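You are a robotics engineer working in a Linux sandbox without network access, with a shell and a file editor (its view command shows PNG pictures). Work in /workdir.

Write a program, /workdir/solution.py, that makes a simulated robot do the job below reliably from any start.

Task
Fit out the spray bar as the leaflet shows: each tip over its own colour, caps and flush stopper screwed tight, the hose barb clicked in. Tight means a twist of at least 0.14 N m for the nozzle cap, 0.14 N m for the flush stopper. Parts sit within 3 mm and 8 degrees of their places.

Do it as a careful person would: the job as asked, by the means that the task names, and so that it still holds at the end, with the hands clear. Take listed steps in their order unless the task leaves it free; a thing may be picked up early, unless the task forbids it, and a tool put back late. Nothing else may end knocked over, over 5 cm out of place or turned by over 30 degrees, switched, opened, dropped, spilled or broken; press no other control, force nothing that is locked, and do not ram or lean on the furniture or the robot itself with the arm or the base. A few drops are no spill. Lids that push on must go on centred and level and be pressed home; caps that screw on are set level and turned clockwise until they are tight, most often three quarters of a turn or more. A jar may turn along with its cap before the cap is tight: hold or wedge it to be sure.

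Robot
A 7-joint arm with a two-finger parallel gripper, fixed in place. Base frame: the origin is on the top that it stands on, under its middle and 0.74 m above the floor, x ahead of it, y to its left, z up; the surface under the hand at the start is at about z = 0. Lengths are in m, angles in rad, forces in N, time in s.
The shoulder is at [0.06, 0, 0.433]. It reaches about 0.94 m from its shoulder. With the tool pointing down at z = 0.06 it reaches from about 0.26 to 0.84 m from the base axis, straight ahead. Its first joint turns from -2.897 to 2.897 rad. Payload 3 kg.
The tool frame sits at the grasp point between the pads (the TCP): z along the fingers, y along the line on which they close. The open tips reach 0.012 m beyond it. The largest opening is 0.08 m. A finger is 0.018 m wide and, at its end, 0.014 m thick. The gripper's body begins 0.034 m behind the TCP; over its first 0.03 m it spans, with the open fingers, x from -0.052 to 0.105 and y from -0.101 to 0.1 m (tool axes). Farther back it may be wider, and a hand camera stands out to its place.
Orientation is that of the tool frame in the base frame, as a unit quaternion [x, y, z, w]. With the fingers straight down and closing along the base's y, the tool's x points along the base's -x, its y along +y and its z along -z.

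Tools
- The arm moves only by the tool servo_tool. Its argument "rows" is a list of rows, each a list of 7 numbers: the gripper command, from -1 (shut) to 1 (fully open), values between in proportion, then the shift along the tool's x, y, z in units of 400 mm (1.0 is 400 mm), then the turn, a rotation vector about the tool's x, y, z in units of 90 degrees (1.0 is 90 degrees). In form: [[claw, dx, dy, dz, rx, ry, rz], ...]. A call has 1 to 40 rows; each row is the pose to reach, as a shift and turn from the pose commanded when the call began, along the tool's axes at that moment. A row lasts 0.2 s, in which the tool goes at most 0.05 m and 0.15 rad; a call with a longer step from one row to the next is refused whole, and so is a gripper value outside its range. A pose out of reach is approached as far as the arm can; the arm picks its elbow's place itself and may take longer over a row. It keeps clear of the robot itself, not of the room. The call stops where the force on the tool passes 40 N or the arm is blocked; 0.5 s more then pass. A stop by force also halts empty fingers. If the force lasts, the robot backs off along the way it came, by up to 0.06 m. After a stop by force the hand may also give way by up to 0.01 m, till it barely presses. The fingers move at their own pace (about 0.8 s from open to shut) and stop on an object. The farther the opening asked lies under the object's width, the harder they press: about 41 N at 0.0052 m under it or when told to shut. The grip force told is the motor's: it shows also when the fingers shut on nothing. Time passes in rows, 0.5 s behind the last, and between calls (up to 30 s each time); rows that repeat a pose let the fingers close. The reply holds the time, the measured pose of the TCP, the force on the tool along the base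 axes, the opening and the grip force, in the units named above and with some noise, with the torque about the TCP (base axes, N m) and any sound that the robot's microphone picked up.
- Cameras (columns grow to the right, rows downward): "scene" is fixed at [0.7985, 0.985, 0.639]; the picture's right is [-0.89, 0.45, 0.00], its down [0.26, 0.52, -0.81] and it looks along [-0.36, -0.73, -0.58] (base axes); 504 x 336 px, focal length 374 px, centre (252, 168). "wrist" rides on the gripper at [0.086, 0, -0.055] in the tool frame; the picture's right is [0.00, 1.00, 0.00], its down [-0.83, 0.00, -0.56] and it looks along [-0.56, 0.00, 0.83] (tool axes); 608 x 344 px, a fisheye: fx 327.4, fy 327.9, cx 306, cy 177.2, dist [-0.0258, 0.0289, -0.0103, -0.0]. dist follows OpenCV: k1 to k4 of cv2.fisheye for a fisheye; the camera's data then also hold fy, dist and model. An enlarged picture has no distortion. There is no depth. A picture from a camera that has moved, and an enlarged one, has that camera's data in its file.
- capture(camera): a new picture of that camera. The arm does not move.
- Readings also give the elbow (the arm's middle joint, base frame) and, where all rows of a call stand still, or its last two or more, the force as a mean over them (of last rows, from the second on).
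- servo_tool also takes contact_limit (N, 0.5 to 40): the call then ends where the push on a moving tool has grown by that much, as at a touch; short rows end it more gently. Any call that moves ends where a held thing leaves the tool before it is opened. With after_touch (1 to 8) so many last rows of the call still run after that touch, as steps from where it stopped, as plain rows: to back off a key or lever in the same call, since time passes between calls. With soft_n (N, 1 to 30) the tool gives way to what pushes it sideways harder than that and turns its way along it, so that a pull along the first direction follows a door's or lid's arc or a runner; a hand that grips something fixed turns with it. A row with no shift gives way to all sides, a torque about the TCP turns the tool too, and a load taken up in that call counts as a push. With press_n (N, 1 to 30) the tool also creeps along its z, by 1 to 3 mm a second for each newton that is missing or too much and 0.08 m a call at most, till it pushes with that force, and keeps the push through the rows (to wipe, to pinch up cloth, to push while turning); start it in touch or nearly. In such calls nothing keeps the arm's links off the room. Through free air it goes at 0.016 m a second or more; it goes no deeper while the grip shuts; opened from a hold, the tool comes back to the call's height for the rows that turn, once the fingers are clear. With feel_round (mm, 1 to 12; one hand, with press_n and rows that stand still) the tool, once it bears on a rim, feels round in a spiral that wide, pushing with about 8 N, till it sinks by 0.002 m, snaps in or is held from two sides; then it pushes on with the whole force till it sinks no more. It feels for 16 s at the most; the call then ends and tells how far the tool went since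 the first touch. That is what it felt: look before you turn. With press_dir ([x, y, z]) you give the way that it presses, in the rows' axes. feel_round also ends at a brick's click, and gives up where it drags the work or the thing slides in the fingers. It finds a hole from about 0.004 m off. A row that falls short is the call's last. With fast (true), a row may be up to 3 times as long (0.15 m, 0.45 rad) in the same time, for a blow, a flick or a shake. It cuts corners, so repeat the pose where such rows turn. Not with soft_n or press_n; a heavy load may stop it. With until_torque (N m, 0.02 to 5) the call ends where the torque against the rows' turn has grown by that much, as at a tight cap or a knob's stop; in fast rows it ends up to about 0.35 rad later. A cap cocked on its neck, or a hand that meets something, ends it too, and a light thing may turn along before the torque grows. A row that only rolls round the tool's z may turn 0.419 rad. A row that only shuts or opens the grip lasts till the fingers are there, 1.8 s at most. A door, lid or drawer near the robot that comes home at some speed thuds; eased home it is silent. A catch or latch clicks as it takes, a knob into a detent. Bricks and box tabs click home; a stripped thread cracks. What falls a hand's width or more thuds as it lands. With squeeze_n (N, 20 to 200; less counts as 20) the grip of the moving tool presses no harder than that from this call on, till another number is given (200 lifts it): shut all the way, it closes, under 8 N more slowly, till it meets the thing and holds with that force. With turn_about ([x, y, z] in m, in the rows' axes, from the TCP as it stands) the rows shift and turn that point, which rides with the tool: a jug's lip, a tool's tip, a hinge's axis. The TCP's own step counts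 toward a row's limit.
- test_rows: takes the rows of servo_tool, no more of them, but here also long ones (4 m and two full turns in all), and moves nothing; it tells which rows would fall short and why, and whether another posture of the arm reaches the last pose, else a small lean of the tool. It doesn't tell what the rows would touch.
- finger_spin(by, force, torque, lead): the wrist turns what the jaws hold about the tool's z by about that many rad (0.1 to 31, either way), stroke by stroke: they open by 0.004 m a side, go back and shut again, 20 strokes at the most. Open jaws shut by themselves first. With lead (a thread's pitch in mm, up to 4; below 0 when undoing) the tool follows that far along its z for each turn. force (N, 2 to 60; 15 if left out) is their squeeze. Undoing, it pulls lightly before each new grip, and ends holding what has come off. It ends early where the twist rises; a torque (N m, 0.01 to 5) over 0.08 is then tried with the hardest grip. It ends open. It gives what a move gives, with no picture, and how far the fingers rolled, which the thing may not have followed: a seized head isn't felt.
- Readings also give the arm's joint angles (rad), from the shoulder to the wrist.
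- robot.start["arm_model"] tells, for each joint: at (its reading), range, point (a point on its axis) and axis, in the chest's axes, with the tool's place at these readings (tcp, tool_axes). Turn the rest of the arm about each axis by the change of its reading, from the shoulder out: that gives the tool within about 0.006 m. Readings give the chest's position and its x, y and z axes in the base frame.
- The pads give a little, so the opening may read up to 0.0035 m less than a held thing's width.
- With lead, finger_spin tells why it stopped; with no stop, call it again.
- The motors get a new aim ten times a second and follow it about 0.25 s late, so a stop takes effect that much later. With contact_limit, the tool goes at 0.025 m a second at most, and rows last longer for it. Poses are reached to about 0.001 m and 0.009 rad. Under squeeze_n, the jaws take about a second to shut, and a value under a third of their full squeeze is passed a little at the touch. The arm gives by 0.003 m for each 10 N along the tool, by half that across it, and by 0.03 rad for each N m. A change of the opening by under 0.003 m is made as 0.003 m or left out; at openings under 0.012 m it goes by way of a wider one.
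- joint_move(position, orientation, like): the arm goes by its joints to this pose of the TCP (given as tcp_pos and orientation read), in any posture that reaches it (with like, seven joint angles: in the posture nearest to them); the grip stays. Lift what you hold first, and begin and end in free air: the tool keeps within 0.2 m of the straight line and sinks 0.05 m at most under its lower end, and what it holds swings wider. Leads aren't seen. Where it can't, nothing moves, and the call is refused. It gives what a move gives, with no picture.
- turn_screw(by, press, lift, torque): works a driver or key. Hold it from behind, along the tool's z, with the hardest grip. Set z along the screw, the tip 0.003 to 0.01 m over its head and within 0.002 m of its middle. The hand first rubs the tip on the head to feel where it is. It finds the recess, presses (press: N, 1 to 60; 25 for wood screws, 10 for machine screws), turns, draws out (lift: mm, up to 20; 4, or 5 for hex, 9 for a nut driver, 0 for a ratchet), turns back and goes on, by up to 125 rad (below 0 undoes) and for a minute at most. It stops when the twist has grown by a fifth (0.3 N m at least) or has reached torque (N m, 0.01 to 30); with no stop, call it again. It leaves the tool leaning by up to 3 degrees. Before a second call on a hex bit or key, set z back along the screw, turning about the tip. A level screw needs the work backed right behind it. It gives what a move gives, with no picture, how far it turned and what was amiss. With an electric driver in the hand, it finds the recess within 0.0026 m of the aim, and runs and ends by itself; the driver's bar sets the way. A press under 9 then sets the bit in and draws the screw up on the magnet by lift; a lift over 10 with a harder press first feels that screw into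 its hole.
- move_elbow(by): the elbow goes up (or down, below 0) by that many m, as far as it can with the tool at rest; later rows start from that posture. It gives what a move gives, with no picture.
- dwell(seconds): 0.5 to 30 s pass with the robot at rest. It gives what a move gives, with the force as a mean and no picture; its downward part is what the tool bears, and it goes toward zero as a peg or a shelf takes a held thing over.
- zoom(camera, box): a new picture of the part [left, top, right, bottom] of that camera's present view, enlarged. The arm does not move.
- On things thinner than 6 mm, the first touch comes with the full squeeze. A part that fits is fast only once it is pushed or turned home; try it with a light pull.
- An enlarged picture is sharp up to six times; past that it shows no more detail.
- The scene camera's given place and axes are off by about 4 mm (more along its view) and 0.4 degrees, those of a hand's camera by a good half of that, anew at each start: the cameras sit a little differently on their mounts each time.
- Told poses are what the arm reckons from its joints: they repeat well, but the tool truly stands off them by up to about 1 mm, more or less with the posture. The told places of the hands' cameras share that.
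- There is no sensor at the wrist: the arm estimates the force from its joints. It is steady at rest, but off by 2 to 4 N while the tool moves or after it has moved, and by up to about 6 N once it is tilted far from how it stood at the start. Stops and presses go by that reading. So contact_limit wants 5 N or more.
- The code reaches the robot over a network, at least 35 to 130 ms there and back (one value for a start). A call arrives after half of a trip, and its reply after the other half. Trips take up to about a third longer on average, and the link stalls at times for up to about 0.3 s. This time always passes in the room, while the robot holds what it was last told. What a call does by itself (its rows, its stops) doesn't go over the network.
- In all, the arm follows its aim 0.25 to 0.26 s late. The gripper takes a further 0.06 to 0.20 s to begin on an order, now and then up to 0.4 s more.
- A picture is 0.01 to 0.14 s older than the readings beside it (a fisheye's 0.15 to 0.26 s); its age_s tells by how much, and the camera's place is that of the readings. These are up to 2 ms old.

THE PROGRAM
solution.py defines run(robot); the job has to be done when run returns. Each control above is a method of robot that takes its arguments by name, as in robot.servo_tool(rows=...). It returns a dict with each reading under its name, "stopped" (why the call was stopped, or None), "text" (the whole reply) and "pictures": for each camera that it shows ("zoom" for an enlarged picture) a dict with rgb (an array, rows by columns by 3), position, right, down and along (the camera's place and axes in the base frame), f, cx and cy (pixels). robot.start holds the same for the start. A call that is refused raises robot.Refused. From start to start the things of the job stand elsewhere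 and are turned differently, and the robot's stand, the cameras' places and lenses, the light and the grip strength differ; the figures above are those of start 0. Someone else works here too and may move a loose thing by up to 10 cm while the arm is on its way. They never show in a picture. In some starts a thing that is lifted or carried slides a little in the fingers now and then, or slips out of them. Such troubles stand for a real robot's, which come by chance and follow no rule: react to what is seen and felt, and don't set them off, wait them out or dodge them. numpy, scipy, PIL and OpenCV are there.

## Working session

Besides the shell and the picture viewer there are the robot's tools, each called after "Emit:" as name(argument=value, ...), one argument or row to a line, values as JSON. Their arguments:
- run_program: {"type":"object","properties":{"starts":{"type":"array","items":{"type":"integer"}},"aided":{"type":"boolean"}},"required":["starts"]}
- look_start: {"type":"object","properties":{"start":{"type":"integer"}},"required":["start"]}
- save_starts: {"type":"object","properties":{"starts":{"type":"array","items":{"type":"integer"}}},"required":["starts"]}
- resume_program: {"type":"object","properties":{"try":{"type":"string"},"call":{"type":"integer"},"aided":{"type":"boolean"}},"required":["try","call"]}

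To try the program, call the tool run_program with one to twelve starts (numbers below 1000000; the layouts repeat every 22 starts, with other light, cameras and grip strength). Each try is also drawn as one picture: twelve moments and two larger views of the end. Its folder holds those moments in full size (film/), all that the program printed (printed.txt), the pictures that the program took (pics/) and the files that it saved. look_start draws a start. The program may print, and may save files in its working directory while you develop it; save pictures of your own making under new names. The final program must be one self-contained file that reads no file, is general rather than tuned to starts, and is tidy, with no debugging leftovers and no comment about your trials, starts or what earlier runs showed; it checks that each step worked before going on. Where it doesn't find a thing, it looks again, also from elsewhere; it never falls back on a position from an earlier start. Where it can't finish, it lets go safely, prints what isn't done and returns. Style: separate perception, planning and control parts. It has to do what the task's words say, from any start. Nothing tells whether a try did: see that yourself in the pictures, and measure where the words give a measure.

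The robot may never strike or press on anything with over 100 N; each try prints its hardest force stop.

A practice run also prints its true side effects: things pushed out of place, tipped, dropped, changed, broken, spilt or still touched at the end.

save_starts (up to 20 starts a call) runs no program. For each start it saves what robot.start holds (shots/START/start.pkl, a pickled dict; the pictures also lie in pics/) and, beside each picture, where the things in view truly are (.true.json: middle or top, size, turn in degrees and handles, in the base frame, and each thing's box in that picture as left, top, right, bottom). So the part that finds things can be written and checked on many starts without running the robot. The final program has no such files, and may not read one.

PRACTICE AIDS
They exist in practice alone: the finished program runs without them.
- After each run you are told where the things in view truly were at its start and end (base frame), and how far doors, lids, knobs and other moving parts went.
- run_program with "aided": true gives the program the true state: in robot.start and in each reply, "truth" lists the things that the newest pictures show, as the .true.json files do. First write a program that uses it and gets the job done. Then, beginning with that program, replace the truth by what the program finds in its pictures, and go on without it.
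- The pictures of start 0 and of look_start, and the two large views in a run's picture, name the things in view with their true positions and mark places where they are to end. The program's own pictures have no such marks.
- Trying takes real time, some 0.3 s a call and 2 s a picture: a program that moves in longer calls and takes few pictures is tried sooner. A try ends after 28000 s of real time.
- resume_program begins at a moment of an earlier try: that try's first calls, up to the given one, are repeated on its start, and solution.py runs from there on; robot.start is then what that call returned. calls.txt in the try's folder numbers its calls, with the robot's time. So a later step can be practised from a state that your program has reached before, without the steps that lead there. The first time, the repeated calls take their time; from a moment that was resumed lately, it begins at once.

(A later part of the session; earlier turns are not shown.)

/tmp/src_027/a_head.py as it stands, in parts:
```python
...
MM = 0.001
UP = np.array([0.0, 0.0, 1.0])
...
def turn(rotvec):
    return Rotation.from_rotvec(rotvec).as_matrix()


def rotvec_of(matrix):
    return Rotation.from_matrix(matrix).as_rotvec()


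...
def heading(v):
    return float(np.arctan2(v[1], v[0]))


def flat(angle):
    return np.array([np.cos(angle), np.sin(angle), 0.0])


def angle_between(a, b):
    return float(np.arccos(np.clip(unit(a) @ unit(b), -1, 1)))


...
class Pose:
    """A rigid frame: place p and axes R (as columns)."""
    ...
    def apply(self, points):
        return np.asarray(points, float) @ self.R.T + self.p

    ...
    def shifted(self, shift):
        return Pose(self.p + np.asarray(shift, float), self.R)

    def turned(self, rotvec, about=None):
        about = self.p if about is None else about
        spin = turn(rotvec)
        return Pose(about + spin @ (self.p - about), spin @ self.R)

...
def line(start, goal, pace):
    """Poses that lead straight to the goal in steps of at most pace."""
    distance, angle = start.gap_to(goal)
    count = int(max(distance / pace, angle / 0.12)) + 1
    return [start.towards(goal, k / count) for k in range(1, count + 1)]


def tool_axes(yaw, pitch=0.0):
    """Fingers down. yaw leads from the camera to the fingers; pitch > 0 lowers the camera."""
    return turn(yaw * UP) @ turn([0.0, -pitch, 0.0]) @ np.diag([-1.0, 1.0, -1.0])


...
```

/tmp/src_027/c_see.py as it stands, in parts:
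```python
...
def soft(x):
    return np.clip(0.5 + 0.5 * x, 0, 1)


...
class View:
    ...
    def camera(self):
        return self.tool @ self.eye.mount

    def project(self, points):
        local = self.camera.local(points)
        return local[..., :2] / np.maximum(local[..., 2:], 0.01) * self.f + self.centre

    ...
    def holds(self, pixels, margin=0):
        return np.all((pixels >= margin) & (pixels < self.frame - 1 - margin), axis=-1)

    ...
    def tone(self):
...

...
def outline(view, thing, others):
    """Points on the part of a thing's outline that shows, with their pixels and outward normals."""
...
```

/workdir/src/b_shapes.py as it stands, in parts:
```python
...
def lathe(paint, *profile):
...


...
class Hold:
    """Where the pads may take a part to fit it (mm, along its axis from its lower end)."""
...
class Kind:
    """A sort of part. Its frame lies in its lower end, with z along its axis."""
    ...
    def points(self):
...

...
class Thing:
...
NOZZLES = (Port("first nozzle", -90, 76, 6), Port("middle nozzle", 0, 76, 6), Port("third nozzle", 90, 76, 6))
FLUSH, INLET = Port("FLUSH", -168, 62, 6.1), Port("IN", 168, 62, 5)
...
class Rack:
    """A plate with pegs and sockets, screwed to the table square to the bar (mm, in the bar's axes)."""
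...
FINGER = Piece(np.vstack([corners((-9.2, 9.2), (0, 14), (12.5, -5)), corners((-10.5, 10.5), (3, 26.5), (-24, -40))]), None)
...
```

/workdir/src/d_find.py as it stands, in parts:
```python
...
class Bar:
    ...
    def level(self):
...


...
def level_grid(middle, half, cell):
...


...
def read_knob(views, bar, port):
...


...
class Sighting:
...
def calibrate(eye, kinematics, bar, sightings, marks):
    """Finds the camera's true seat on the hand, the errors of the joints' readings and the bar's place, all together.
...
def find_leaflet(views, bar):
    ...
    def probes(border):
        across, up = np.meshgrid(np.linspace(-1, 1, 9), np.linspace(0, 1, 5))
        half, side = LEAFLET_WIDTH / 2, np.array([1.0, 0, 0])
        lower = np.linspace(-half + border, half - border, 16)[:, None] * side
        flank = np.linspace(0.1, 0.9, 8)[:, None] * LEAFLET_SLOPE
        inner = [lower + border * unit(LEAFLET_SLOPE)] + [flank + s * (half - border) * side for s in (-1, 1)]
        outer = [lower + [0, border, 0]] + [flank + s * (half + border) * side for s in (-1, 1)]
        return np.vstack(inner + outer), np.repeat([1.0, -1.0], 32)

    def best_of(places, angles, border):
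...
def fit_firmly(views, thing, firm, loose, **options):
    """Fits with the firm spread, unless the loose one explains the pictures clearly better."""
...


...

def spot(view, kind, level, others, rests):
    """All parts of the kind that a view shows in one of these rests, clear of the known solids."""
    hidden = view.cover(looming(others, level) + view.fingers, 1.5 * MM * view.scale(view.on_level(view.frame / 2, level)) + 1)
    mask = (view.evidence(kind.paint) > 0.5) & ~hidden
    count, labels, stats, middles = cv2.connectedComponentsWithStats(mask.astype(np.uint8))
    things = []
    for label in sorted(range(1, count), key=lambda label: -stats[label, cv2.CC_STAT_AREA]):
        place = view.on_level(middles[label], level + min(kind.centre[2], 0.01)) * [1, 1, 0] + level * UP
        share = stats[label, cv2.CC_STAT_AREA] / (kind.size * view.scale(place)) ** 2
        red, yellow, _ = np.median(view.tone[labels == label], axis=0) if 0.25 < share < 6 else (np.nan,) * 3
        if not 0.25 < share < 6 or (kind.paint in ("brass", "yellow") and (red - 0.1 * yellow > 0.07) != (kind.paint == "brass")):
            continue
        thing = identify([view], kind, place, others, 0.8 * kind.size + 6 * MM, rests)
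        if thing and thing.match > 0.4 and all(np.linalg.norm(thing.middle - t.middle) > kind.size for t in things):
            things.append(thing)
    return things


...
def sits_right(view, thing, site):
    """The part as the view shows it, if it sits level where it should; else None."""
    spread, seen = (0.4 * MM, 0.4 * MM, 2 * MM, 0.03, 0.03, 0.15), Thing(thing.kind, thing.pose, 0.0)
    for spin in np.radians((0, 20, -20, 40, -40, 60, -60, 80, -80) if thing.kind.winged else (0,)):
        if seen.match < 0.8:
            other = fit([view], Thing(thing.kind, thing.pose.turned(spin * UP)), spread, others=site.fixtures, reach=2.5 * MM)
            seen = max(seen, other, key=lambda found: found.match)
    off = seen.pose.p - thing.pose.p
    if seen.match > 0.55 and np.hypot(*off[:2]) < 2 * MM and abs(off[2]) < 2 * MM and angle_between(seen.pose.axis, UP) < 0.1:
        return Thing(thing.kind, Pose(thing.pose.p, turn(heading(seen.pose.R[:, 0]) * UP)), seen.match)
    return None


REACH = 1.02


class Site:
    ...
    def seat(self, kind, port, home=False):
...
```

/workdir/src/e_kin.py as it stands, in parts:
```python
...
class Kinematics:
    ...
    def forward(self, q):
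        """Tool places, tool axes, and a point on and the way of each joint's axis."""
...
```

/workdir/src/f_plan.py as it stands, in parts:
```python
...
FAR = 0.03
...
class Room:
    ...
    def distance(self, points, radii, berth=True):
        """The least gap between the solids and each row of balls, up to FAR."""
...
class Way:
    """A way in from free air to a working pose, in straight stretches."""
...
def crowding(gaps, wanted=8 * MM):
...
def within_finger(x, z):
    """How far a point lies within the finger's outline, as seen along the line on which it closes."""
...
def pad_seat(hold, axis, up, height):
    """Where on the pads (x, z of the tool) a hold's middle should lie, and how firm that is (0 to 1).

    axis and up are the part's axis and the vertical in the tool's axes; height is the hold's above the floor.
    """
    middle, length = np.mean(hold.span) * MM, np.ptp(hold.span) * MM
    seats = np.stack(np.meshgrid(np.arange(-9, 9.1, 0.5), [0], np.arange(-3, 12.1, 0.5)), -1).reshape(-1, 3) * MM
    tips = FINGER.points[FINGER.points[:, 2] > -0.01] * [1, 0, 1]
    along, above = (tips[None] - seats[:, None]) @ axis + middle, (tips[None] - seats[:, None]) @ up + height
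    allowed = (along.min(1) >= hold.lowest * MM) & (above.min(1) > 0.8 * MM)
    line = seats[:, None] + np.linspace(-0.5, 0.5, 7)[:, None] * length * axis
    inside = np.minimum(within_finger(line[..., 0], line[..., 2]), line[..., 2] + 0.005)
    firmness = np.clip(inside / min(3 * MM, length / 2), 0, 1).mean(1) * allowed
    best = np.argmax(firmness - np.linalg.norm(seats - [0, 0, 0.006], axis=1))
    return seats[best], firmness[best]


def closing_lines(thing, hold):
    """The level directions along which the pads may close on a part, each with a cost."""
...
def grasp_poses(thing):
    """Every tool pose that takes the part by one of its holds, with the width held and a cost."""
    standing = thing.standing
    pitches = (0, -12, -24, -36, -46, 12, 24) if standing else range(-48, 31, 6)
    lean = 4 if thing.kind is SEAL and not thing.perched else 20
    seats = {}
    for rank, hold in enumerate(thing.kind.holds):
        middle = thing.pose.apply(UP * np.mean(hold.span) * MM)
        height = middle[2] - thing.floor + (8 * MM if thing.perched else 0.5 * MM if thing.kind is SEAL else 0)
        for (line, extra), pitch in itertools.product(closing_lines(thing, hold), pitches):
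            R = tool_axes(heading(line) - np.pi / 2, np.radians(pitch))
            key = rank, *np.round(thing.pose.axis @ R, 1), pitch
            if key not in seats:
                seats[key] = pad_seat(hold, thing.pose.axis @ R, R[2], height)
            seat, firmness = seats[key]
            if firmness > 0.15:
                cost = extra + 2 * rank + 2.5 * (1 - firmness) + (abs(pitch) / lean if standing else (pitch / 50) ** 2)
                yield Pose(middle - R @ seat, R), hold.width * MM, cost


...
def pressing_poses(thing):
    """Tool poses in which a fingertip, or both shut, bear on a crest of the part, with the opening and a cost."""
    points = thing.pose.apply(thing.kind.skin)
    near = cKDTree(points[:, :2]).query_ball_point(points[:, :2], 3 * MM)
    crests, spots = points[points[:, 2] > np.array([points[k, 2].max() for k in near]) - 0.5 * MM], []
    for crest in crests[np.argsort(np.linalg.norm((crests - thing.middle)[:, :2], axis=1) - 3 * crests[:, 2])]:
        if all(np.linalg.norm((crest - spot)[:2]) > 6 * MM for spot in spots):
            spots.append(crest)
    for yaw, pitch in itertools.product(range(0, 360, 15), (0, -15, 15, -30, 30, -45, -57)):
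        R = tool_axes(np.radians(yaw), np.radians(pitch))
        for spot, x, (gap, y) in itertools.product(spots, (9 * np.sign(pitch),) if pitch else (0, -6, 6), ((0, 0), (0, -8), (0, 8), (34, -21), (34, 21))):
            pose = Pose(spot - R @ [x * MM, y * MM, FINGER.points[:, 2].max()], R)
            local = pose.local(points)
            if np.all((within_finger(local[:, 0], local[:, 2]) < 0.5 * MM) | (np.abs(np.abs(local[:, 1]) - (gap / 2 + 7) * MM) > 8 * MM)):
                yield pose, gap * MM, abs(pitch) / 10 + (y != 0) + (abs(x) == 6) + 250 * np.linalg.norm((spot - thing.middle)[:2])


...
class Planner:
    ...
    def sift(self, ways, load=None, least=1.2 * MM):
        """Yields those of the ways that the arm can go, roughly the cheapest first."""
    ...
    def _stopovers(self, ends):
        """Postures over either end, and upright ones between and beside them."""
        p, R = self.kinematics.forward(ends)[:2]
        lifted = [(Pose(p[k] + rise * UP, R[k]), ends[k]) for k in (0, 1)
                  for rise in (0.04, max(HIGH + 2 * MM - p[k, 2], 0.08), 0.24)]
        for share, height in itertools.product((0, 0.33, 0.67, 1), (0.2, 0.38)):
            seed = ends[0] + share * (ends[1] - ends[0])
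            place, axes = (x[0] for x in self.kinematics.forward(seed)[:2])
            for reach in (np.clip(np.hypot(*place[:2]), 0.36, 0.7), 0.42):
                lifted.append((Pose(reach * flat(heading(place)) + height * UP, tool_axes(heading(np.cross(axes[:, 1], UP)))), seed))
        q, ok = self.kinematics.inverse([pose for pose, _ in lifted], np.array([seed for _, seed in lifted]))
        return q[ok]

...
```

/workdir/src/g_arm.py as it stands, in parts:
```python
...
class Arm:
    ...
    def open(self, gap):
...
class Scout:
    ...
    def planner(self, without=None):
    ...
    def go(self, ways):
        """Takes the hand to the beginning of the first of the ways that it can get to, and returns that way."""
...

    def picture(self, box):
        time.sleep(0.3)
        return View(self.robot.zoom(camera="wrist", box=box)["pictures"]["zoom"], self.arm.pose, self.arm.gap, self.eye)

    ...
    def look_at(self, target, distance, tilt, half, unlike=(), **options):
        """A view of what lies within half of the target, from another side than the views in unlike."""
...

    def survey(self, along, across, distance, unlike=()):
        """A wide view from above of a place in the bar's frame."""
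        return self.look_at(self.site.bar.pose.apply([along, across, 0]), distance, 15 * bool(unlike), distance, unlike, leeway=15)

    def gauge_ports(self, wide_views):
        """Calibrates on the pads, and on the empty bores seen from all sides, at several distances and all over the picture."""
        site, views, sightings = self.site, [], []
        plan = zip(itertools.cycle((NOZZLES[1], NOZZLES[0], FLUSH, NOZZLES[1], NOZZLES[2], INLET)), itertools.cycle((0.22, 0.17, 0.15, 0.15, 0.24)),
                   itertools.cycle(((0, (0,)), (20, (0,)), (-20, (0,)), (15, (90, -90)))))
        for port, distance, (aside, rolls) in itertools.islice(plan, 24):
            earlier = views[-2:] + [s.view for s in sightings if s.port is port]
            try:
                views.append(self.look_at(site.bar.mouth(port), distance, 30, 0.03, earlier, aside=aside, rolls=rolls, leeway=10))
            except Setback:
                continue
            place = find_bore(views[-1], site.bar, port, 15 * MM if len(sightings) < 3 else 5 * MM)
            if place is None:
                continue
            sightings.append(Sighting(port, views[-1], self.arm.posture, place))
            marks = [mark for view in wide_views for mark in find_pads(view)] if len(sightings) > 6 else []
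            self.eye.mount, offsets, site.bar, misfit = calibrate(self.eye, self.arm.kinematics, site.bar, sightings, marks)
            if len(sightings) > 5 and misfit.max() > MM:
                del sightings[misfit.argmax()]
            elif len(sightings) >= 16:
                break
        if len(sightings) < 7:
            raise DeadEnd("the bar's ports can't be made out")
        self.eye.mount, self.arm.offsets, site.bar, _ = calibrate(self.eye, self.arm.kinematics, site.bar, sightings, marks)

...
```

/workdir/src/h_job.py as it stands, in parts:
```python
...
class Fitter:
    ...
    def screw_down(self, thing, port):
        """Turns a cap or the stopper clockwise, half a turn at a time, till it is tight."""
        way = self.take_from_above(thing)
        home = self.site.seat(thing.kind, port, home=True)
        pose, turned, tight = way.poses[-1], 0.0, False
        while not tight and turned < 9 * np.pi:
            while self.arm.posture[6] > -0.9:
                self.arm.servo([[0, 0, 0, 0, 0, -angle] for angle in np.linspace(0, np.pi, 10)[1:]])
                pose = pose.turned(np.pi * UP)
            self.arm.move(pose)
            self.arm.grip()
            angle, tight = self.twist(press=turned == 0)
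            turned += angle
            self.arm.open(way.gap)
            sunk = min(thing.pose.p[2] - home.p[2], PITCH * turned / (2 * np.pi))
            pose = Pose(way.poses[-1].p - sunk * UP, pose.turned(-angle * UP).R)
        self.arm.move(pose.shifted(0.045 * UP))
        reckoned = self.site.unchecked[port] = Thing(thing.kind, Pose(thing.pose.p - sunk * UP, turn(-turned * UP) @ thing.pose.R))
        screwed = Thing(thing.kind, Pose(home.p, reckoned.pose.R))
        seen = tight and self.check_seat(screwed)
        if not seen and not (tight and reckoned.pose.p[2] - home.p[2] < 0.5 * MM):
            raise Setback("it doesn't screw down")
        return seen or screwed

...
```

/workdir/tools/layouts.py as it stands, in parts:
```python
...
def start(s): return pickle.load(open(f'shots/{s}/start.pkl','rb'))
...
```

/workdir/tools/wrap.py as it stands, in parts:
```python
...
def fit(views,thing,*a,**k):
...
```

```bash
cd /workdir; awk 'length>130 {c[FILENAME]++} END {for (f in c) print f, c[f]}' src/[a-z]_*.py; awk 'length>120' src/[a-z]_*.py | wc -l; awk 'length>140' src/[a-z]_*.py | wc -l; python3 -m pyflakes --version; python3 -m black --version; python3 -m pylint --version; python3 -m autopep8 --version; python3 --version; awk 'length>130 {print FILENAME":"FNR": "$0}' src/[a-z]_*.py | cut -c5-
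```

```text
src/f_plan.py 7
src/b_shapes.py 6
src/d_find.py 13
src/h_job.py 3
src/g_arm.py 4
97
9
Python 3.13.15
b_shapes.py:114: SEAL = Kind("seal", "black", (lathe("black", (8.5, 0), (8.5, 2.9)),), ((0, 0), (90, 0)), (Hold((0, 2.9), 17, lowest=-1.9),), (85.8, 79, 79))
b_shapes.py:119:            (Hold((7, 19), 30, lowest=6, across=(90, 40)), Hold((7, 18), 43.6, lowest=6, across=(0, 16))), (74.5, 72, 68), winged=True)
b_shapes.py:218: RACKS = (Rack((320, -10), (140, 110), tuple((x, *stud) for x in (-50, 0, 50) for stud in ((31, 5.5, 15), (31, 3.6, 20), (-30, 9.1, 16)))),
b_shapes.py:219:          Rack((-334.5, -49.5), (175, 49), tuple((x, 0, *stud) for x in (-67.5, -22.5, 22.5, 67.5) for stud in ((5.8, 11), (3.6, 16)))),
b_shapes.py:232: PAD_EDGES = np.array([[(7.08, 2.5, 11.11), (7.08, 7, 11.11)], [(8.75, 9.45, 6), (8.75, 9.45, -3.5)], [(-8.92, 6, -5.22), (-8.92, 1.5, -5.22)]]) * MM
b_shapes.py:235:         Piece([(x, y, z) for x, z in ((96, -47), (109, -67), (72, -63), (85, -83), (30, -86), (30, -98)) for y in (-13, 13)], None))
d_find.py:46:         beside = (np.abs(x) < 0.235) & (np.abs(np.abs(y) - 0.03) < 0.01) | (np.abs(np.abs(x) - 0.225) < 0.012) & (np.abs(y) < 0.02)
d_find.py:96:     """The pads' edges that a view shows clearly: a point on each (tool's frame), and the plane through it and the camera (its axes)."""
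d_find.py:116:         return eye.told @ Pose(x[:3], turn(x[3:6])), x[6:13], Bar(Pose(bar.pose.p * [1, 1, 0] + x[13:16], turn(x[16] * UP) @ bar.pose.R), bar.paints)
d_find.py:154:     facing = [(places[(bar.pose.p - places) @ flat(angle + np.pi / 2) > 0.05], [angle]) for angle in np.radians(np.arange(0, 360, 8))]
d_find.py:157:         score, place, angle = best_of(level_grid(place, 4 * step, step).reshape(-1, 3), angle + 3 * step * np.arange(-4, 5), 3 * MM + step)
d_find.py:172:         _, score, _, (u, v) = cv2.minMaxLoc(cv2.filter2D(vote, -1, weights / np.abs(weights).sum(), borderType=cv2.BORDER_CONSTANT))
d_find.py:212:             thing = fit_firmly(views, guess, (4 * MM, 4 * MM, 4 * MM, 0.005, 0.005, 0.2), (4 * MM, 4 * MM, 4 * MM, 0.08, 0.08, 0.2), others=others)
d_find.py:282:     for tries, (swing, x, z) in enumerate(itertools.product((0, -0.2, 0.2, -0.45, 0.45), (0, -4 * MM, 4 * MM), (0, -4 * MM, 4 * MM))):
d_find.py:287:         if other.match > max(best.match + 0.08, min(0.75, firm.match + 0.25)) and other.match * len(outline(view, other, ())[0]) > 22:
d_find.py:307:     body = [(piece, pose) for piece, pose in site.bar.solids if np.linalg.norm(pose.apply(piece.points.mean(0)) - seal.middle) < 0.06]
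d_find.py:308:     hanging = [seal.pose.turned(0.5 * flat(angle), seal.middle).shifted(3.9 * MM * UP) for angle in np.radians(np.arange(0, 360, 45))]
d_find.py:357:         near = any(np.all(np.abs(pose.local(thing.middle)[:2]) < np.array(rack.size) * MM / 2 + thing.kind.size) for rack, pose in self.racks.items())
d_find.py:377:         same = [other for other in self.loose if np.linalg.norm((other.middle - thing.middle)[:2]) < max(other.kind.size, thing.kind.size)]
f_plan.py:117:     return [(sign * flat(heading(line)), cost + 10 * line[2] ** 2) for line, cost in lines if abs(line[2]) < 0.35 for sign in (1, -1)]
f_plan.py:174:         for spot, x, (gap, y) in itertools.product(spots, (9 * np.sign(pitch),) if pitch else (0, -6, 6), ((0, 0), (0, -8), (0, 8), (34, -21), (34, 21))):
f_plan.py:177:             if np.all((within_finger(local[:, 0], local[:, 2]) < 0.5 * MM) | (np.abs(np.abs(local[:, 1]) - (gap / 2 + 7) * MM) > 8 * MM)):
f_plan.py:335:             costs.append(crowding(gaps[-1], FAR) + 2 * max(0, min(gaps[0], MM) - gaps.min()) / MM + 8 * (borne.all() != borne.any()) + rolling)
f_plan.py:415:                 lifted.append((Pose(reach * flat(heading(place)) + height * UP, tool_axes(heading(np.cross(axes[:, 1], UP)))), seed))
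f_plan.py:425:         """A low line is steered if it can be, else cut into short joint moves. Others are cut till the tool goes fairly straight."""
f_plan.py:430:         if np.linalg.norm(p - np.linspace(p[0], p[-1], len(p)), axis=1).max() < 0.14 and p[:, 2].min() > min(p[[0, -1], 2]) - 0.03:
g_arm.py:128:         strides = max(np.linalg.norm(np.diff(p, axis=0), axis=1).max() / 0.025, np.linalg.norm(rotvec_of(R[1:] @ R[:-1].transpose(0, 2, 1)), axis=1).max() / 0.11)
g_arm.py:207:         return self.look_at(self.site.bar.pose.apply([along, across, 0]), distance, 15 * bool(unlike), distance, unlike, leeway=15)
g_arm.py:212:         plan = zip(itertools.cycle((NOZZLES[1], NOZZLES[0], FLUSH, NOZZLES[1], NOZZLES[2], INLET)), itertools.cycle((0.22, 0.17, 0.15, 0.15, 0.24)),
g_arm.py:282:             thing = Thing(kind, fit(views, settled, (MM, MM, 0.03 * MM, 0.003, 0.003, 0.05), others=site.fixtures, reach=1.5 * MM).pose, thing.match)
h_job.py:71:         """After a setback: lays down what is still held, or looks for what has slipped out. What lies on the nozzles may have suffered."""
h_job.py:202:         """The unchecked part as it sits on its port. If it doesn't, it counts as loose again, and so does what came out with it."""
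h_job.py:273:         reckoned = self.site.unchecked[port] = Thing(thing.kind, Pose(thing.pose.p - sunk * UP, turn(-turned * UP) @ thing.pose.R))
python3.13: No module named pyflakes
python3.13: No module named black
python3.13: No module named pylint
python3.13: No module named autopep8
```

```bash
cd /workdir && export PYTHONPATH=$PYTHONPATH:. && rm -rf /tmp/src_old && cp -r src /tmp/src_old && cp -r src exp/src_before_tidy && python3 - <<'EOF'
from tools.ed import sub
sub('b_shapes.py',
'''SEAL = Kind("seal", "black", (lathe("black", (8.5, 0), (8.5, 2.9)),), ((0, 0), (90, 0)), (Hold((0, 2.9), 17, lowest=-1.9),), (85.8, 79, 79))''',
'''SEAL = Kind("seal", "black",
            (lathe("black", (8.5, 0), (8.5, 2.9)),),
            ((0, 0), (90, 0)), (Hold((0, 2.9), 17, lowest=-1.9),), (85.8, 79, 79))''',
'''across=(0, 16))), (74.5, 72, 68), winged=True)''','''across=(0, 16))),
           (74.5, 72, 68), winged=True)''',
'''Rack((320, -10), (140, 110), tuple((x, *stud) for x in (-50, 0, 50) for stud in ((31, 5.5, 15), (31, 3.6, 20), (-30, 9.1, 16)))),''',
'''Rack((320, -10), (140, 110),
              tuple((x, *stud) for x in (-50, 0, 50) for stud in ((31, 5.5, 15), (31, 3.6, 20), (-30, 9.1, 16)))),''',
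'''Rack((-334.5, -49.5), (175, 49), tuple(''','''Rack((-334.5, -49.5), (175, 49),
              tuple(''',
'''[[(7.08, 2.5, 11.11), (7.08, 7, 11.11)], [(8.75, 9.45, 6), (8.75, 9.45, -3.5)], [(-8.92''','''[[(7.08, 2.5, 11.11), (7.08, 7, 11.11)],
                      [(8.75, 9.45, 6), (8.75, 9.45, -3.5)],
                      [(-8.92''')
sub('d_find.py',
'''        beside = (np.abs(x) < 0.235) & (np.abs(np.abs(y) - 0.03) < 0.01) | (np.abs(np.abs(x) - 0.225) < 0.012) & (np.abs(y) < 0.02)
''','''        beside = ((np.abs(x) < 0.235) & (np.abs(np.abs(y) - 0.03) < 0.01)
                  | (np.abs(np.abs(x) - 0.225) < 0.012) & (np.abs(y) < 0.02))
''',
'''    """The pads' edges that a view shows clearly: a point on each (tool's frame), and the plane through it and the camera (its axes)."""''',
'''    """The pads' edges that a view shows clearly.

    Each is given as a point on it (tool's frame) and the plane through it and the camera (camera's axes).
    """''',
'''        return eye.told @ Pose(x[:3], turn(x[3:6])), x[6:13], Bar(Pose(bar.pose.p * [1, 1, 0] + x[13:16], turn(x[16] * UP) @ bar.pose.R), bar.paints)
''','''        pose = Pose(bar.pose.p * [1, 1, 0] + x[13:16], turn(x[16] * UP) @ bar.pose.R)
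        return eye.told @ Pose(x[:3], turn(x[3:6])), x[6:13], Bar(pose, bar.paints)
''',
'''        across, up = np.meshgrid(np.linspace(-1, 1, 9), np.linspace(0, 1, 5))
''','',
'''        score, place, angle = best_of(level_grid(place, 4 * step, step).reshape(-1, 3), angle + 3 * step * np.arange(-4, 5), 3 * MM + step)
''','''        places, angles = level_grid(place, 4 * step, step).reshape(-1, 3), angle + 3 * step * np.arange(-4, 5)
        score, place, angle = best_of(places, angles, 3 * MM + step)
''',
'''        _, score, _, (u, v) = cv2.minMaxLoc(cv2.filter2D(vote, -1, weights / np.abs(weights).sum(), borderType=cv2.BORDER_CONSTANT))
''','''        scores = cv2.filter2D(vote, -1, weights / np.abs(weights).sum(), borderType=cv2.BORDER_CONSTANT)
        _, score, _, (u, v) = cv2.minMaxLoc(scores)
''',
'''            thing = fit_firmly(views, guess, (4 * MM, 4 * MM, 4 * MM, 0.005, 0.005, 0.2), (4 * MM, 4 * MM, 4 * MM, 0.08, 0.08, 0.2), others=others)
''','''            firm, loose = ((4 * MM, 4 * MM, 4 * MM, tilt, tilt, 0.2) for tilt in (0.005, 0.08))
            thing = fit_firmly(views, guess, firm, loose, others=others)
''',
'''    for tries, (swing, x, z) in enumerate(itertools.product((0, -0.2, 0.2, -0.45, 0.45), (0, -4 * MM, 4 * MM), (0, -4 * MM, 4 * MM))):
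''','''    swings, slides = (0, -0.2, 0.2, -0.45, 0.45), (0, -4 * MM, 4 * MM)
    for tries, (swing, x, z) in enumerate(itertools.product(swings, slides, slides)):
''',
'''        if other.match > max(best.match + 0.08, min(0.75, firm.match + 0.25)) and other.match * len(outline(view, other, ())[0]) > 22:
''','''        clearly_better = other.match > max(best.match + 0.08, min(0.75, firm.match + 0.25))
        if clearly_better and other.match * len(outline(view, other, ())[0]) > 22:
''',
'''        red, yellow, _ = np.median(view.tone[labels == label], axis=0) if 0.25 < share < 6 else (np.nan,) * 3
        if not 0.25 < share < 6 or (kind.paint in ("brass", "yellow") and (red - 0.1 * yellow > 0.07) != (kind.paint == "brass")):
            continue
''','''        if not 0.25 < share < 6:
            continue
        if kind.paint in ("brass", "yellow") and kind.paint != brass_or_yellow(view.tone[labels == label]):
            continue
''',
'''def spot(view, kind, level, others, rests):''','''def brass_or_yellow(patch):
    """The two share their hue; over a whole patch of tones, brass is the redder."""
    red, yellow, _ = np.median(patch, axis=0)
    return "brass" if red - 0.1 * yellow > 0.07 else "yellow"


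def spot(view, kind, level, others, rests):''',
'''REACH = 1.02
''','''REACH = 1.02                 # parts farther than this from the base axis are of no use
''')
sub('f_plan.py',
'''    line = seats[:, None] + np.linspace(-0.5, 0.5, 7)[:, None] * length * axis
    inside = np.minimum(within_finger(line[..., 0], line[..., 2]), line[..., 2] + 0.005)
''','''    x, _, z = np.moveaxis(seats[:, None] + np.linspace(-0.5, 0.5, 7)[:, None] * length * axis, -1, 0)
    inside = np.minimum(within_finger(x, z), z + 0.005)
''',
'''    return [(sign * flat(heading(line)), cost + 10 * line[2] ** 2) for line, cost in lines if abs(line[2]) < 0.35 for sign in (1, -1)]
''','''    return [(sign * flat(heading(way)), cost + 10 * way[2] ** 2)
            for way, cost in lines if abs(way[2]) < 0.35 for sign in (1, -1)]
''',
'''        for (line, extra), pitch in itertools.product(closing_lines(thing, hold), pitches):
            R = tool_axes(heading(line) - np.pi / 2, np.radians(pitch))
''','''        for (across, extra), pitch in itertools.product(closing_lines(thing, hold), pitches):
            R = tool_axes(heading(across) - np.pi / 2, np.radians(pitch))
''',
'''    for yaw, pitch in itertools.product(range(0, 360, 15), (0, -15, 15, -30, 30, -45, -57)):
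        R = tool_axes(np.radians(yaw), np.radians(pitch))
        for spot, x, (gap, y) in itertools.product(spots, (9 * np.sign(pitch),) if pitch else (0, -6, 6), ((0, 0), (0, -8), (0, 8), (34, -21), (34, 21))):
            pose = Pose(spot - R @ [x * MM, y * MM, FINGER.points[:, 2].max()], R)
            local = pose.local(points)
            if np.all((within_finger(local[:, 0], local[:, 2]) < 0.5 * MM) | (np.abs(np.abs(local[:, 1]) - (gap / 2 + 7) * MM) > 8 * MM)):
                yield pose, gap * MM, abs(pitch) / 10 + (y != 0) + (abs(x) == 6) + 250 * np.linalg.norm((spot - thing.middle)[:2])
''','''    openings = (0, 0), (0, -8), (0, 8), (34, -21), (34, 21)      # and where across the hand the touch comes (mm)
    for yaw, pitch in itertools.product(range(0, 360, 15), (0, -15, 15, -30, 30, -45, -57)):
        R = tool_axes(np.radians(yaw), np.radians(pitch))
        for crest, x, (gap, y) in itertools.product(spots, (9 * np.sign(pitch),) if pitch else (0, -6, 6), openings):
            pose = Pose(crest - R @ [x * MM, y * MM, FINGER.points[:, 2].max()], R)
            local = pose.local(points)
            beside = np.abs(np.abs(local[:, 1]) - (gap / 2 + 7) * MM) > 8 * MM
            if np.all(beside | (within_finger(local[:, 0], local[:, 2]) < 0.5 * MM)):
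                off_middle = np.linalg.norm((crest - thing.middle)[:2])
                yield pose, gap * MM, abs(pitch) / 10 + (y != 0) + (abs(x) == 6) + 250 * off_middle
''',
'''            costs.append(crowding(gaps[-1], FAR) + 2 * max(0, min(gaps[0], MM) - gaps.min()) / MM + 8 * (borne.all() != borne.any()) + rolling)
''','''            scraping = max(0, min(gaps[0], MM) - gaps.min()) / MM
            costs.append(crowding(gaps[-1], FAR) + 2 * scraping + 8 * (borne.all() != borne.any()) + rolling)
''',
'''            for reach in (np.clip(np.hypot(*place[:2]), 0.36, 0.7), 0.42):
                lifted.append((Pose(reach * flat(heading(place)) + height * UP, tool_axes(heading(np.cross(axes[:, 1], UP)))), seed))
''','''            upright = tool_axes(heading(np.cross(axes[:, 1], UP)))
            for reach in (np.clip(np.hypot(*place[:2]), 0.36, 0.7), 0.42):
                lifted.append((Pose(reach * flat(heading(place)) + height * UP, upright), seed))
''',
'''        """A low line is steered if it can be, else cut into short joint moves. Others are cut till the tool goes fairly straight."""''',
'''        """A low line is steered if it can be, else cut into short joint moves.

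        Others are cut till the tool goes fairly straight.
        """''',
'''        if np.linalg.norm(p - np.linspace(p[0], p[-1], len(p)), axis=1).max() < 0.14 and p[:, 2].min() > min(p[[0, -1], 2]) - 0.03:
''','''        stray = np.linalg.norm(p - np.linspace(p[0], p[-1], len(p)), axis=1).max()
        if stray < 0.14 and p[:, 2].min() > min(p[[0, -1], 2]) - 0.03:
''')
sub('g_arm.py',
'''        strides = max(np.linalg.norm(np.diff(p, axis=0), axis=1).max() / 0.025, np.linalg.norm(rotvec_of(R[1:] @ R[:-1].transpose(0, 2, 1)), axis=1).max() / 0.11)
        poses = list(map(Pose, *self.kinematics.forward(np.linspace(self.posture, posture, int(30 * strides) + 2)[1:])[:2]))
''','''        shifts, turns = np.diff(p, axis=0), rotvec_of(R[1:] @ R[:-1].transpose(0, 2, 1))
        strides = max(np.linalg.norm(shifts, axis=1).max() / 0.025, np.linalg.norm(turns, axis=1).max() / 0.11)
        postures = np.linspace(self.posture, posture, int(30 * strides) + 2)[1:]
        poses = list(map(Pose, *self.kinematics.forward(postures)[:2]))
''',
'''        return self.look_at(self.site.bar.pose.apply([along, across, 0]), distance, 15 * bool(unlike), distance, unlike, leeway=15)
''','''        return self.look_at(self.site.bar.pose.apply([along, across, 0]), distance, 0, distance, leeway=15)
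''',
'''    def survey(self, along, across, distance, unlike=()):''','''    def survey(self, along, across, distance):''',
'''        plan = zip(itertools.cycle((NOZZLES[1], NOZZLES[0], FLUSH, NOZZLES[1], NOZZLES[2], INLET)), itertools.cycle((0.22, 0.17, 0.15, 0.15, 0.24)),
''','''        plan = zip(itertools.cycle((NOZZLES[1], NOZZLES[0], FLUSH, NOZZLES[1], NOZZLES[2], INLET)),
                   itertools.cycle((0.22, 0.17, 0.15, 0.15, 0.24)),
''',
'''            thing = Thing(kind, fit(views, settled, (MM, MM, 0.03 * MM, 0.003, 0.003, 0.05), others=site.fixtures, reach=1.5 * MM).pose, thing.match)
''','''            spread = MM, MM, 0.03 * MM, 0.003, 0.003, 0.05
            thing = Thing(kind, fit(views, settled, spread, others=site.fixtures, reach=1.5 * MM).pose, thing.match)
''',
'''    def picture(self, box):
''','''    def picture(self, box):
        """Pictures are older than the readings beside them, so the hand first rests a moment."""
''')
sub('h_job.py',
'''        """After a setback: lays down what is still held, or looks for what has slipped out. What lies on the nozzles may have suffered."""''',
'''        """After a setback: lays down what is still held, or looks for what has slipped out.

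        What lies loosely on the nozzles may have suffered, and is to be checked again.
        """''',
'''        """The unchecked part as it sits on its port. If it doesn't, it counts as loose again, and so does what came out with it."""''',
'''        """The unchecked part as it sits on its port.

        If it doesn't, it counts as loose again, and so does what came out with it.
        """''',
'''        reckoned = self.site.unchecked[port] = Thing(thing.kind, Pose(thing.pose.p - sunk * UP, turn(-turned * UP) @ thing.pose.R))
''','''        reckoned = self.site.unchecked[port] = Thing(thing.kind, thing.pose.turned(-turned * UP).shifted(-sunk * UP))
''')
EOF
grep -n "survey(" src/[a-z]_*.py tools/wrap.py tools/stress.py tools/resume.py | cut -c1-140; awk 'length>120' src/[a-z]_*.py | wc -l
cat > tools/fold.py <<'EOF'
"""folds lines over 120 columns inside brackets; the AST stays the same"""
import ast,glob,io,tokenize
for f in sorted(glob.glob('src/[a-z]_*.py')):
    text=open(f).read(); tree=ast.dump(ast.parse(text)); stuck=set()
    while True:
        L=text.split('\n'); todo=[i for i,l in enumerate(L) if len(l)>120 and l not in stuck]
        if not todo: break
        i=todo[0]; stack=[]; cands=[]; toks=list(tokenize.generate_tokens(io.StringIO(text).readline)); prev=None
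        for t in toks:
            if t.start[0]==i+1 and stack and prev and prev.end[0]==i+1 and t.type not in(tokenize.NL,tokenize.COMMENT):
                k=0 if t.string=='for' else 0.1 if t.string=='if' else 0.2 if prev.string==',' else 0.5 if t.string in('and','or') else 0.7 if t.string in('+','|') and prev.string not in '(,' else None
                if k is not None and t.string not in ')]' and t.start[1]-1<=120 and stack[-1]+len(L[i])-t.start[1]<=120 and t.start[1]-stack[-1]>12:
                    cands.append((len(stack)+k+abs(t.start[1]-90)/200,t.start[1],stack[-1]))
            if t.type==tokenize.OP and t.string in '([{': stack.append(t.end[1])
            elif t.type==tokenize.OP and t.string in ')]}': stack.pop()
            prev=t
        if not cands: stuck.add(L[i]); continue
        c,col,ind=min(cands)
        if ind>52: stuck.add(L[i]); continue
        L[i:i+1]=[L[i][:col].rstrip(),' '*ind+L[i][col:]]; text='\n'.join(L)
    assert ast.dump(ast.parse(text))==tree
    open(f,'w').write(text)
EOF
cp -r src /tmp/src_mid; python3 tools/fold.py; awk 'length>120 {print FILENAME":"FNR": "$0}' src/[a-z]_*.py | cut -c5-
```

```text
src/g_arm.py:184:        self.surveys = [self.survey(along, -0.02, 0.46) for along in (0, 0.28, -0.26)]
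src/g_arm.py:208:    def survey(self, along, across, distance):
src/g_arm.py:264:                    self.site.take_in(self.survey(*station, 0.34), kind)
67
c_see.py:136:             return soft((0.075 - np.hypot(red, yellow - 0.05 * np.minimum(light, 0))) / 0.03) * soft((light + 1.1) / 0.1)
c_see.py:259:     either = both + np.sum((patch < 0) & inside) + np.sum((patch > 0) & near & ~inside) + 0.3 * np.sum((patch == 0) & inside)
d_find.py:207:     """Those of the solids that may hide a part which rests at that level. It shows in front of lower ones, and of the racks."""
d_find.py:278:     if view.camera.local(thing.middle)[2] < 0.05 or not view.holds(view.project(thing.pose.apply(thing.kind.points))).all():
d_find.py:302:         tight, loose = (0.15 * MM, 0.3 * MM, 1.5 * MM, 0.04, 0.008, 0.03), (0.3 * MM, 0.4 * MM, 2.5 * MM, 0.25, 0.1, 0.05)
d_find.py:304:         tight, loose = (0.4 * MM, 0.3 * MM, 0.3 * MM, 0.02, 0.008, 0.03), (1.5 * MM, 0.4 * MM, 1.5 * MM, 0.03, 0.1, 0.05)
d_find.py:353:     if seen.match > 0.55 and np.hypot(*off[:2]) < 2 * MM and abs(off[2]) < 2 * MM and angle_between(seen.pose.axis, UP) < 0.1:
f_plan.py:50:             gaps[batch], heights[batch] = self.distance(points, balls[:, 3]), (points[..., 2] - balls[:, 3]).min(1) - self.level
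f_plan.py:189:     """Axes in which a held part can be let go so that it lies still, the hand leaning no more than it can; the best first."""
f_plan.py:202:     """Tool poses that take the part in any way. One that lies upside down is best taken so that it can be laid on its side."""
f_plan.py:233:             inner, reached = self.kinematics.inverse([way.poses[-1] for way in batch], free=lambda q: self._arm_gaps(q) > 0)
f_plan.py:268:         for yaw, more, farther, roll in itertools.product(range(0, 360, 20), (0, -0.5, 0.5, 1, 1.6), (1, 0.8, 1.3), rolls):
f_plan.py:272:             cost = abs(more) + 3 * abs(np.log(farther)) + sum(3 * max(0, 1 - angle_between(ray, other) / 0.8) for other in unlike)
f_plan.py:326:         """Yields ways to lay the held part down at one of the places: first those from which it can go on to the seat."""
f_plan.py:384:         """For each two postures: whether their line runs low, and whether steering the tool along it leads to about its end."""
f_plan.py:393:         costs = lengths + 0.8 + 10 * (low & ~steerable) + 15 * np.maximum(0, self.kinematics.forward(nodes)[0][:, 2] - 0.2)
f_plan.py:445:             return [(b, True)] if steerable else [(q, False) for q in np.linspace(a, b, int(np.abs(b - a).max() / 0.6) + 2)[1:]]
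g_arm.py:89:         """Goes through the poses, the last slow metres creeping, and stops at a touch. Tells how far short it stayed."""
g_arm.py:216:         """Calibrates on the pads, and on the empty bores seen from all sides, at several distances and all over the picture."""
g_arm.py:233:             self.eye.mount, offsets, site.bar, misfit = calibrate(self.eye, self.arm.kinematics, site.bar, sightings, marks)
g_arm.py:240:         self.eye.mount, self.arm.offsets, site.bar, _ = calibrate(self.eye, self.arm.kinematics, site.bar, sightings, marks)
g_arm.py:246:             bar.paints[port] = read_knob(self.surveys, bar, port) or read_knob([self.look_at(knob, 0.2, 10, 0.04)], bar, port)
h_job.py:28:         """Draws out the parts that lie too close to the bar to be taken, while its bare ports leave the hand most room."""
h_job.py:258:         way = self.scout.go(self.scout.planner().sift([Way([pose.shifted(0.045 * UP), pose], opening * MM, 0) for pose in poses]))
```

```bash
cd /workdir && export PYTHONPATH=$PYTHONPATH:. && diff -r /tmp/src_mid src | grep '^>' | cut -c3-125 | head -90; python3 - <<'EOF'
from tools.ed import sub
sub('c_see.py',
'''            return soft((0.075 - np.hypot(red, yellow - 0.05 * np.minimum(light, 0))) / 0.03) * soft((light + 1.1) / 0.1)
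''','''            off = np.hypot(red, yellow - 0.05 * np.minimum(light, 0))
            return soft((0.075 - off) / 0.03) * soft((light + 1.1) / 0.1)
''',
'''    either = both + np.sum((patch < 0) & inside) + np.sum((patch > 0) & near & ~inside) + 0.3 * np.sum((patch == 0) & inside)
''','''    either = (both + np.sum((patch < 0) & inside) + np.sum((patch > 0) & near & ~inside)
              + 0.3 * np.sum((patch == 0) & inside))
''')
sub('d_find.py',
'''"""Those of the solids that may hide a part which rests at that level. It shows in front of lower ones, and of the racks."""''',
'''"""The solids that may hide a part at that level. It shows in front of lower ones, and of the racks."""''',
'''    if view.camera.local(thing.middle)[2] < 0.05 or not view.holds(view.project(thing.pose.apply(thing.kind.points))).all():
''','''    pixels = view.project(thing.pose.apply(thing.kind.points))
    if view.camera.local(thing.middle)[2] < 0.05 or not view.holds(pixels).all():
''',
'''        tight, loose = (0.15 * MM, 0.3 * MM, 1.5 * MM, 0.04, 0.008, 0.03), (0.3''','''        tight = (0.15 * MM, 0.3 * MM, 1.5 * MM, 0.04, 0.008, 0.03)
        loose = (0.3''',
'''        tight, loose = (0.4 * MM, 0.3 * MM, 0.3 * MM, 0.02, 0.008, 0.03), (1.5''','''        tight = (0.4 * MM, 0.3 * MM, 0.3 * MM, 0.02, 0.008, 0.03)
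        loose = (1.5''',
'''    off = seen.pose.p - thing.pose.p
    if seen.match > 0.55 and np.hypot(*off[:2]) < 2 * MM and abs(off[2]) < 2 * MM and angle_between(seen.pose.axis, UP) < 0.1:
''','''    off, tilt = seen.pose.p - thing.pose.p, angle_between(seen.pose.axis, UP)
    if seen.match > 0.55 and np.hypot(*off[:2]) < 2 * MM and abs(off[2]) < 2 * MM and tilt < 0.1:
''')
sub('f_plan.py',
'''            gaps[batch], heights[batch] = self.distance(points, balls[:, 3]), (points[..., 2] - balls[:, 3]).min(1) - self.level
''','''            gaps[batch] = self.distance(points, balls[:, 3])
            heights[batch] = (points[..., 2] - balls[:, 3]).min(1) - self.level
''',
'''"""Axes in which a held part can be let go so that it lies still, the hand leaning no more than it can; the best first."""''',
'''"""Axes within the hand's lean in which a held part can be let go so that it lies still; the best first."""''',
'''"""Tool poses that take the part in any way. One that lies upside down is best taken so that it can be laid on its side."""''',
'''"""Tool poses that take the part in any way; if it is upside down, best so that it can be laid on its side."""''',
'''[way.poses[-1] for way in batch], free=lambda q''','''[way.poses[-1] for way in batch],
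                                                     free=lambda q''',
'''        for yaw, more, farther, roll in itertools.product(range(0, 360, 20), (0, -0.5, 0.5, 1, 1.6), (1, 0.8, 1.3), rolls):
''','''        choices = itertools.product(range(0, 360, 20), (0, -0.5, 0.5, 1, 1.6), (1, 0.8, 1.3), rolls)
        for yaw, more, farther, roll in choices:
''',
'''            cost = abs(more) + 3 * abs(np.log(farther)) + sum(3 * max(0, 1 - angle_between(ray, other) / 0.8) for other in unlike)
            ways.append(Way([Pose(camera - R @ eye.told.p, R)], gap, cost, camera))
''','''            alike = sum(max(0, 1 - angle_between(ray, other) / 0.8) for other in unlike)
            cost = abs(more) + 3 * abs(np.log(farther)) + 3 * alike
            ways.append(Way([Pose(camera - R @ eye.told.p, R)], gap, cost, camera))
''',
'''"""Yields ways to lay the held part down at one of the places: first those from which it can go on to the seat."""''',
'''"""Yields ways to lay the held part down at one of the places, first so that it can go on to the seat."""''',
'''"""For each two postures: whether their line runs low, and whether steering the tool along it leads to about its end."""''',
'''"""For each two postures: whether their line runs low, and whether steering leads to about its end."""''',
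'''        costs = lengths + 0.8 + 10 * (low & ~steerable) + 15 * np.maximum(0, self.kinematics.forward(nodes)[0][:, 2] - 0.2)
''','''        heights = self.kinematics.forward(nodes)[0][:, 2]
        costs = lengths + 0.8 + 10 * (low & ~steerable) + 15 * np.maximum(0, heights - 0.2)
''',
'''        if low:
            return [(b, True)] if steerable else [(q, False) for q in np.linspace(a, b, int(np.abs(b - a).max() / 0.6) + 2)[1:]]
''','''        if low and steerable:
            return [(b, True)]
        if low:
            return [(q, False) for q in np.linspace(a, b, int(np.abs(b - a).max() / 0.6) + 2)[1:]]
''')
sub('g_arm.py',
'''"""Goes through the poses, the last slow metres creeping, and stops at a touch. Tells how far short it stayed."""''',
'''"""Goes through the poses, creeping the last slow metres, up to a touch. Tells how far short it stayed."""''',
'''"""Calibrates on the pads, and on the empty bores seen from all sides, at several distances and all over the picture."""''',
'''"""Calibrates on the pads, and on the empty bores: from all sides and distances, all over the picture."""''',
'''        site, views, sightings = self.site, [], []
''','''        site, eye, kinematics, views, sightings = self.site, self.eye, self.arm.kinematics, [], []
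''',
'''self.eye.mount, offsets, site.bar, misfit = calibrate(self.eye, self.arm.kinematics, site.bar, sightings, marks)''','''eye.mount, _, site.bar, misfit = calibrate(eye, kinematics, site.bar, sightings, marks)''',
'''self.eye.mount, self.arm.offsets, site.bar, _ = calibrate(self.eye, self.arm.kinematics, site.bar, sightings, marks)''','''eye.mount, self.arm.offsets, site.bar, _ = calibrate(eye, kinematics, site.bar, sightings, marks)''',
'''read_knob(self.surveys, bar, port) or read_knob([self.look_at(knob, 0.2, 10, 0.04)], bar, port)''','''(read_knob(self.surveys, bar, port)
                                or read_knob([self.look_at(knob, 0.2, 10, 0.04)], bar, port))''')
sub('h_job.py',
'''"""Draws out the parts that lie too close to the bar to be taken, while its bare ports leave the hand most room."""''',
'''"""Draws out the parts that lie too close to the bar to be taken, while its bare ports leave most room."""''',
'''        way = self.scout.go(self.scout.planner().sift([Way([pose.shifted(0.045 * UP), pose], opening * MM, 0) for pose in poses]))
''','''        ways = [Way([pose.shifted(0.045 * UP), pose], opening * MM, 0) for pose in poses]
        way = self.scout.go(self.scout.planner().sift(ways))
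''')
EOF
awk 'length>120 {print FILENAME":"FNR": "$0}' src/[a-z]_*.py | cut -c5-
```

```text
            wanted[[near for near in tree.query_ball_point(dot, 0.8 * step)
                    if near > k and near >= len(piece.points)]] = False
       + [rod(1, (p.along, 0, 32.5), radius, ends) for p in NOZZLES
          for radius, ends in ((7.5, (15, 26)), (12.5, (25, 38)))]
FINGER = Piece(np.vstack([corners((-9.2, 9.2), (0, 14), (12.5, -5)), corners((-10.5, 10.5), (3, 26.5), (-24, -40))]),
               None)
        Piece([(x, y, z) for x, z in ((96, -47), (109, -67), (72, -63), (85, -83), (30, -86), (30, -98))
               for y in (-13, 13)], None))
            move = np.linalg.solve(J.T @ (J * weight[:, None]) + stiffness,
                                   J.T @ (weight * offsets) - stiffness @ drift)
    vote = cv2.warpAffine(cv2.GaussianBlur((2 * evidence - 1) * seen, (0, 0), 0.4 / zoom),
                          warp, (2 * (half + slide) + 1,) * 2)
            cv2.fillConvexPoly(mask, cv2.convexHull(np.round(16 * pixels).astype(np.int32)),
                               int(bool(piece.paint)), shift=4)
    spread = np.concatenate([[2.5 * MM, 2.5 * MM, 4 * MM], [0.004] * 3, [0.001] * 4,
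                             [0.002] * 3, [0.05, 0.05, 0.3 * MM, 0.2]])
    return *unpack(solution.x), np.linalg.norm(solution.fun[len(spread) + len(marks):].reshape(-1, 2),
                                               axis=1) * 0.15 * MM
    facing = [(places[(bar.pose.p - places) @ flat(angle + np.pi / 2) > 0.05], [angle])
              for angle in np.radians(np.arange(0, 360, 8))]
        vote, _ = from_above(views, grid, lambda view: 1 - 2 * soft((view.tone[..., 1] + 0.13) / 0.13),
                             STAND + bar.solids)
    point = np.linalg.solve(across.sum(0) + 1e-3 * np.eye(3),
                            np.einsum("nij,nj->i", across, origins) + 1e-3 * points[0])
            if pose.apply(piece.points)[:, 2].max() > level + 2 * MM
            and not any(piece in rack.pieces for rack in RACKS)]
        guesses = [search(view, kind, resting_poses(kind, rest, place), reach, mask)
                   for view, mask in zip(views, hidden)]
            found.append(Thing(kind, thing.pose,
                               np.sqrt(thing.match * guess.match) * usual * marks_agree(views, thing)))
    hole, face, rim = (np.mean([np.median(sample(view.tone[..., 2],
                                                 view.project(thing.pose.apply(ring(radius * MM, height)))))
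    hidden = view.cover(looming(others, level) + view.fingers,
                        1.5 * MM * view.scale(view.on_level(view.frame / 2, level)) + 1)
    body = [(piece, pose) for piece, pose in site.bar.solids
            if np.linalg.norm(pose.apply(piece.points.mean(0)) - seal.middle) < 0.06]
    hanging = [seal.pose.turned(0.5 * flat(angle), seal.middle).shifted(3.9 * MM * UP)
               for angle in np.radians(np.arange(0, 360, 45))]
            other = fit([view], Thing(thing.kind, thing.pose.turned(spin * UP)), spread,
                        others=site.fixtures, reach=2.5 * MM)
        near = any(np.all(np.abs(pose.local(thing.middle)[:2]) < np.array(rack.size) * MM / 2 + thing.kind.size)
                   for rack, pose in self.racks.items())
        near = [other for other in self.loose
                if other is not thing and np.linalg.norm(other.middle - thing.middle) < 0.1]
        same = [other for other in self.loose
                if np.linalg.norm((other.middle - thing.middle)[:2]) < max(other.kind.size, thing.kind.size)]
        self.tool = chest @ Pose(np.array(model["tcp"]),
                                 Rotation.from_matrix(np.transpose(model["tool_axes"])).as_matrix())
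        return np.stack(np.broadcast_arrays(swing - 0.7 * swivel, 0.4
                                            if flip else 1.3 * out - 0.2, swivel, 2.85 - 1.9 * out,
WRIST_BALLS = np.array([[0, 0, -130, 47], [0, -60, -135, 35], [0, 0, -170, 52], [0, 0, -210, 56],
                        [0, 0, -250, 52]]) * MM
    return np.vstack([np.column_stack([points, np.full(len(points), radius)]) for points, radius in parts]
                     + [WRIST_BALLS])
        lines = [(thing.pose.R @ flat(np.radians(spin + offset)), 0.6 * (offset / max(leeway, 1)) ** 2)
                 for offset in offsets]
            spare = np.minimum(*(self.kinematics.spare_reach(*stacked([way.poses[k] for way in ways]))
                                 for k in (0, -1)))
                ways.append(Way([pose.shifted(shift) for shift in track] + [pose],
                                width + play, cost + narrow + awkward, width))
        clear = np.array([np.minimum(*self.room.hand_gaps(p + rise * UP, R, hand_balls(width))) > 0.6 * MM
                          for rise in rises])
        pulls, costs = [length * flat(angle) for length in (0.03, 0.055)
                        for angle in np.radians(np.arange(0, 360, 15))], []
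        return self.sift([Way([pose.shifted(0.03 * UP), pose], 11 * MM, self._distrust(pose)) for pose in poses],
                         least=0)
    apart = np.min([np.linalg.norm(places - thing.middle, axis=1) for thing in site.loose]
                   + [np.full(len(places), 0.13)], axis=0)
            return self._take(self.robot.joint_move(position=p.tolist(),
                                                    orientation=Rotation.from_matrix(R).as_quat().tolist(),
        return next(filter(None, (self.steer(posture) if steered else self.swing(posture)
                                  for posture, steered in legs)), None)
            self.go(self.planner().sift([Way([Pose(0.45 * flat(azimuth) + 0.62 * UP - R @ self.eye.told.p, R)],
                                             0.01, 0)]))
                views.append(self.look_at(site.bar.mouth(port), distance, 30, 0.03, earlier,
                                          aside=aside, rolls=rolls, leeway=10))
                       if thing.kind is kind
                       and sum(np.linalg.norm(thing.middle - place) < 0.012 for place in refuted) < 2]
        site.loose = [other for other in site.loose
                      if np.linalg.norm(other.middle - thing.middle) > kind.size] + [thing]
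        detours = [np.linalg.norm(a.p - here) + np.linalg.norm(b.p - here) - a.gap_to(b)[0]
                   for a, b in zip(poses, poses[1:])]
            arm.feel_along([hover, goal.shifted(-beyond * UP)], self.clearance(kind, port) + beyond, 15
                           if kind is BARB else 9)
            stopped = self.arm.servo([[0, 0, angle / (2 * np.pi) * PITCH, 0, 0, angle] for angle in angles],
                                     until_torque=0.35,
```

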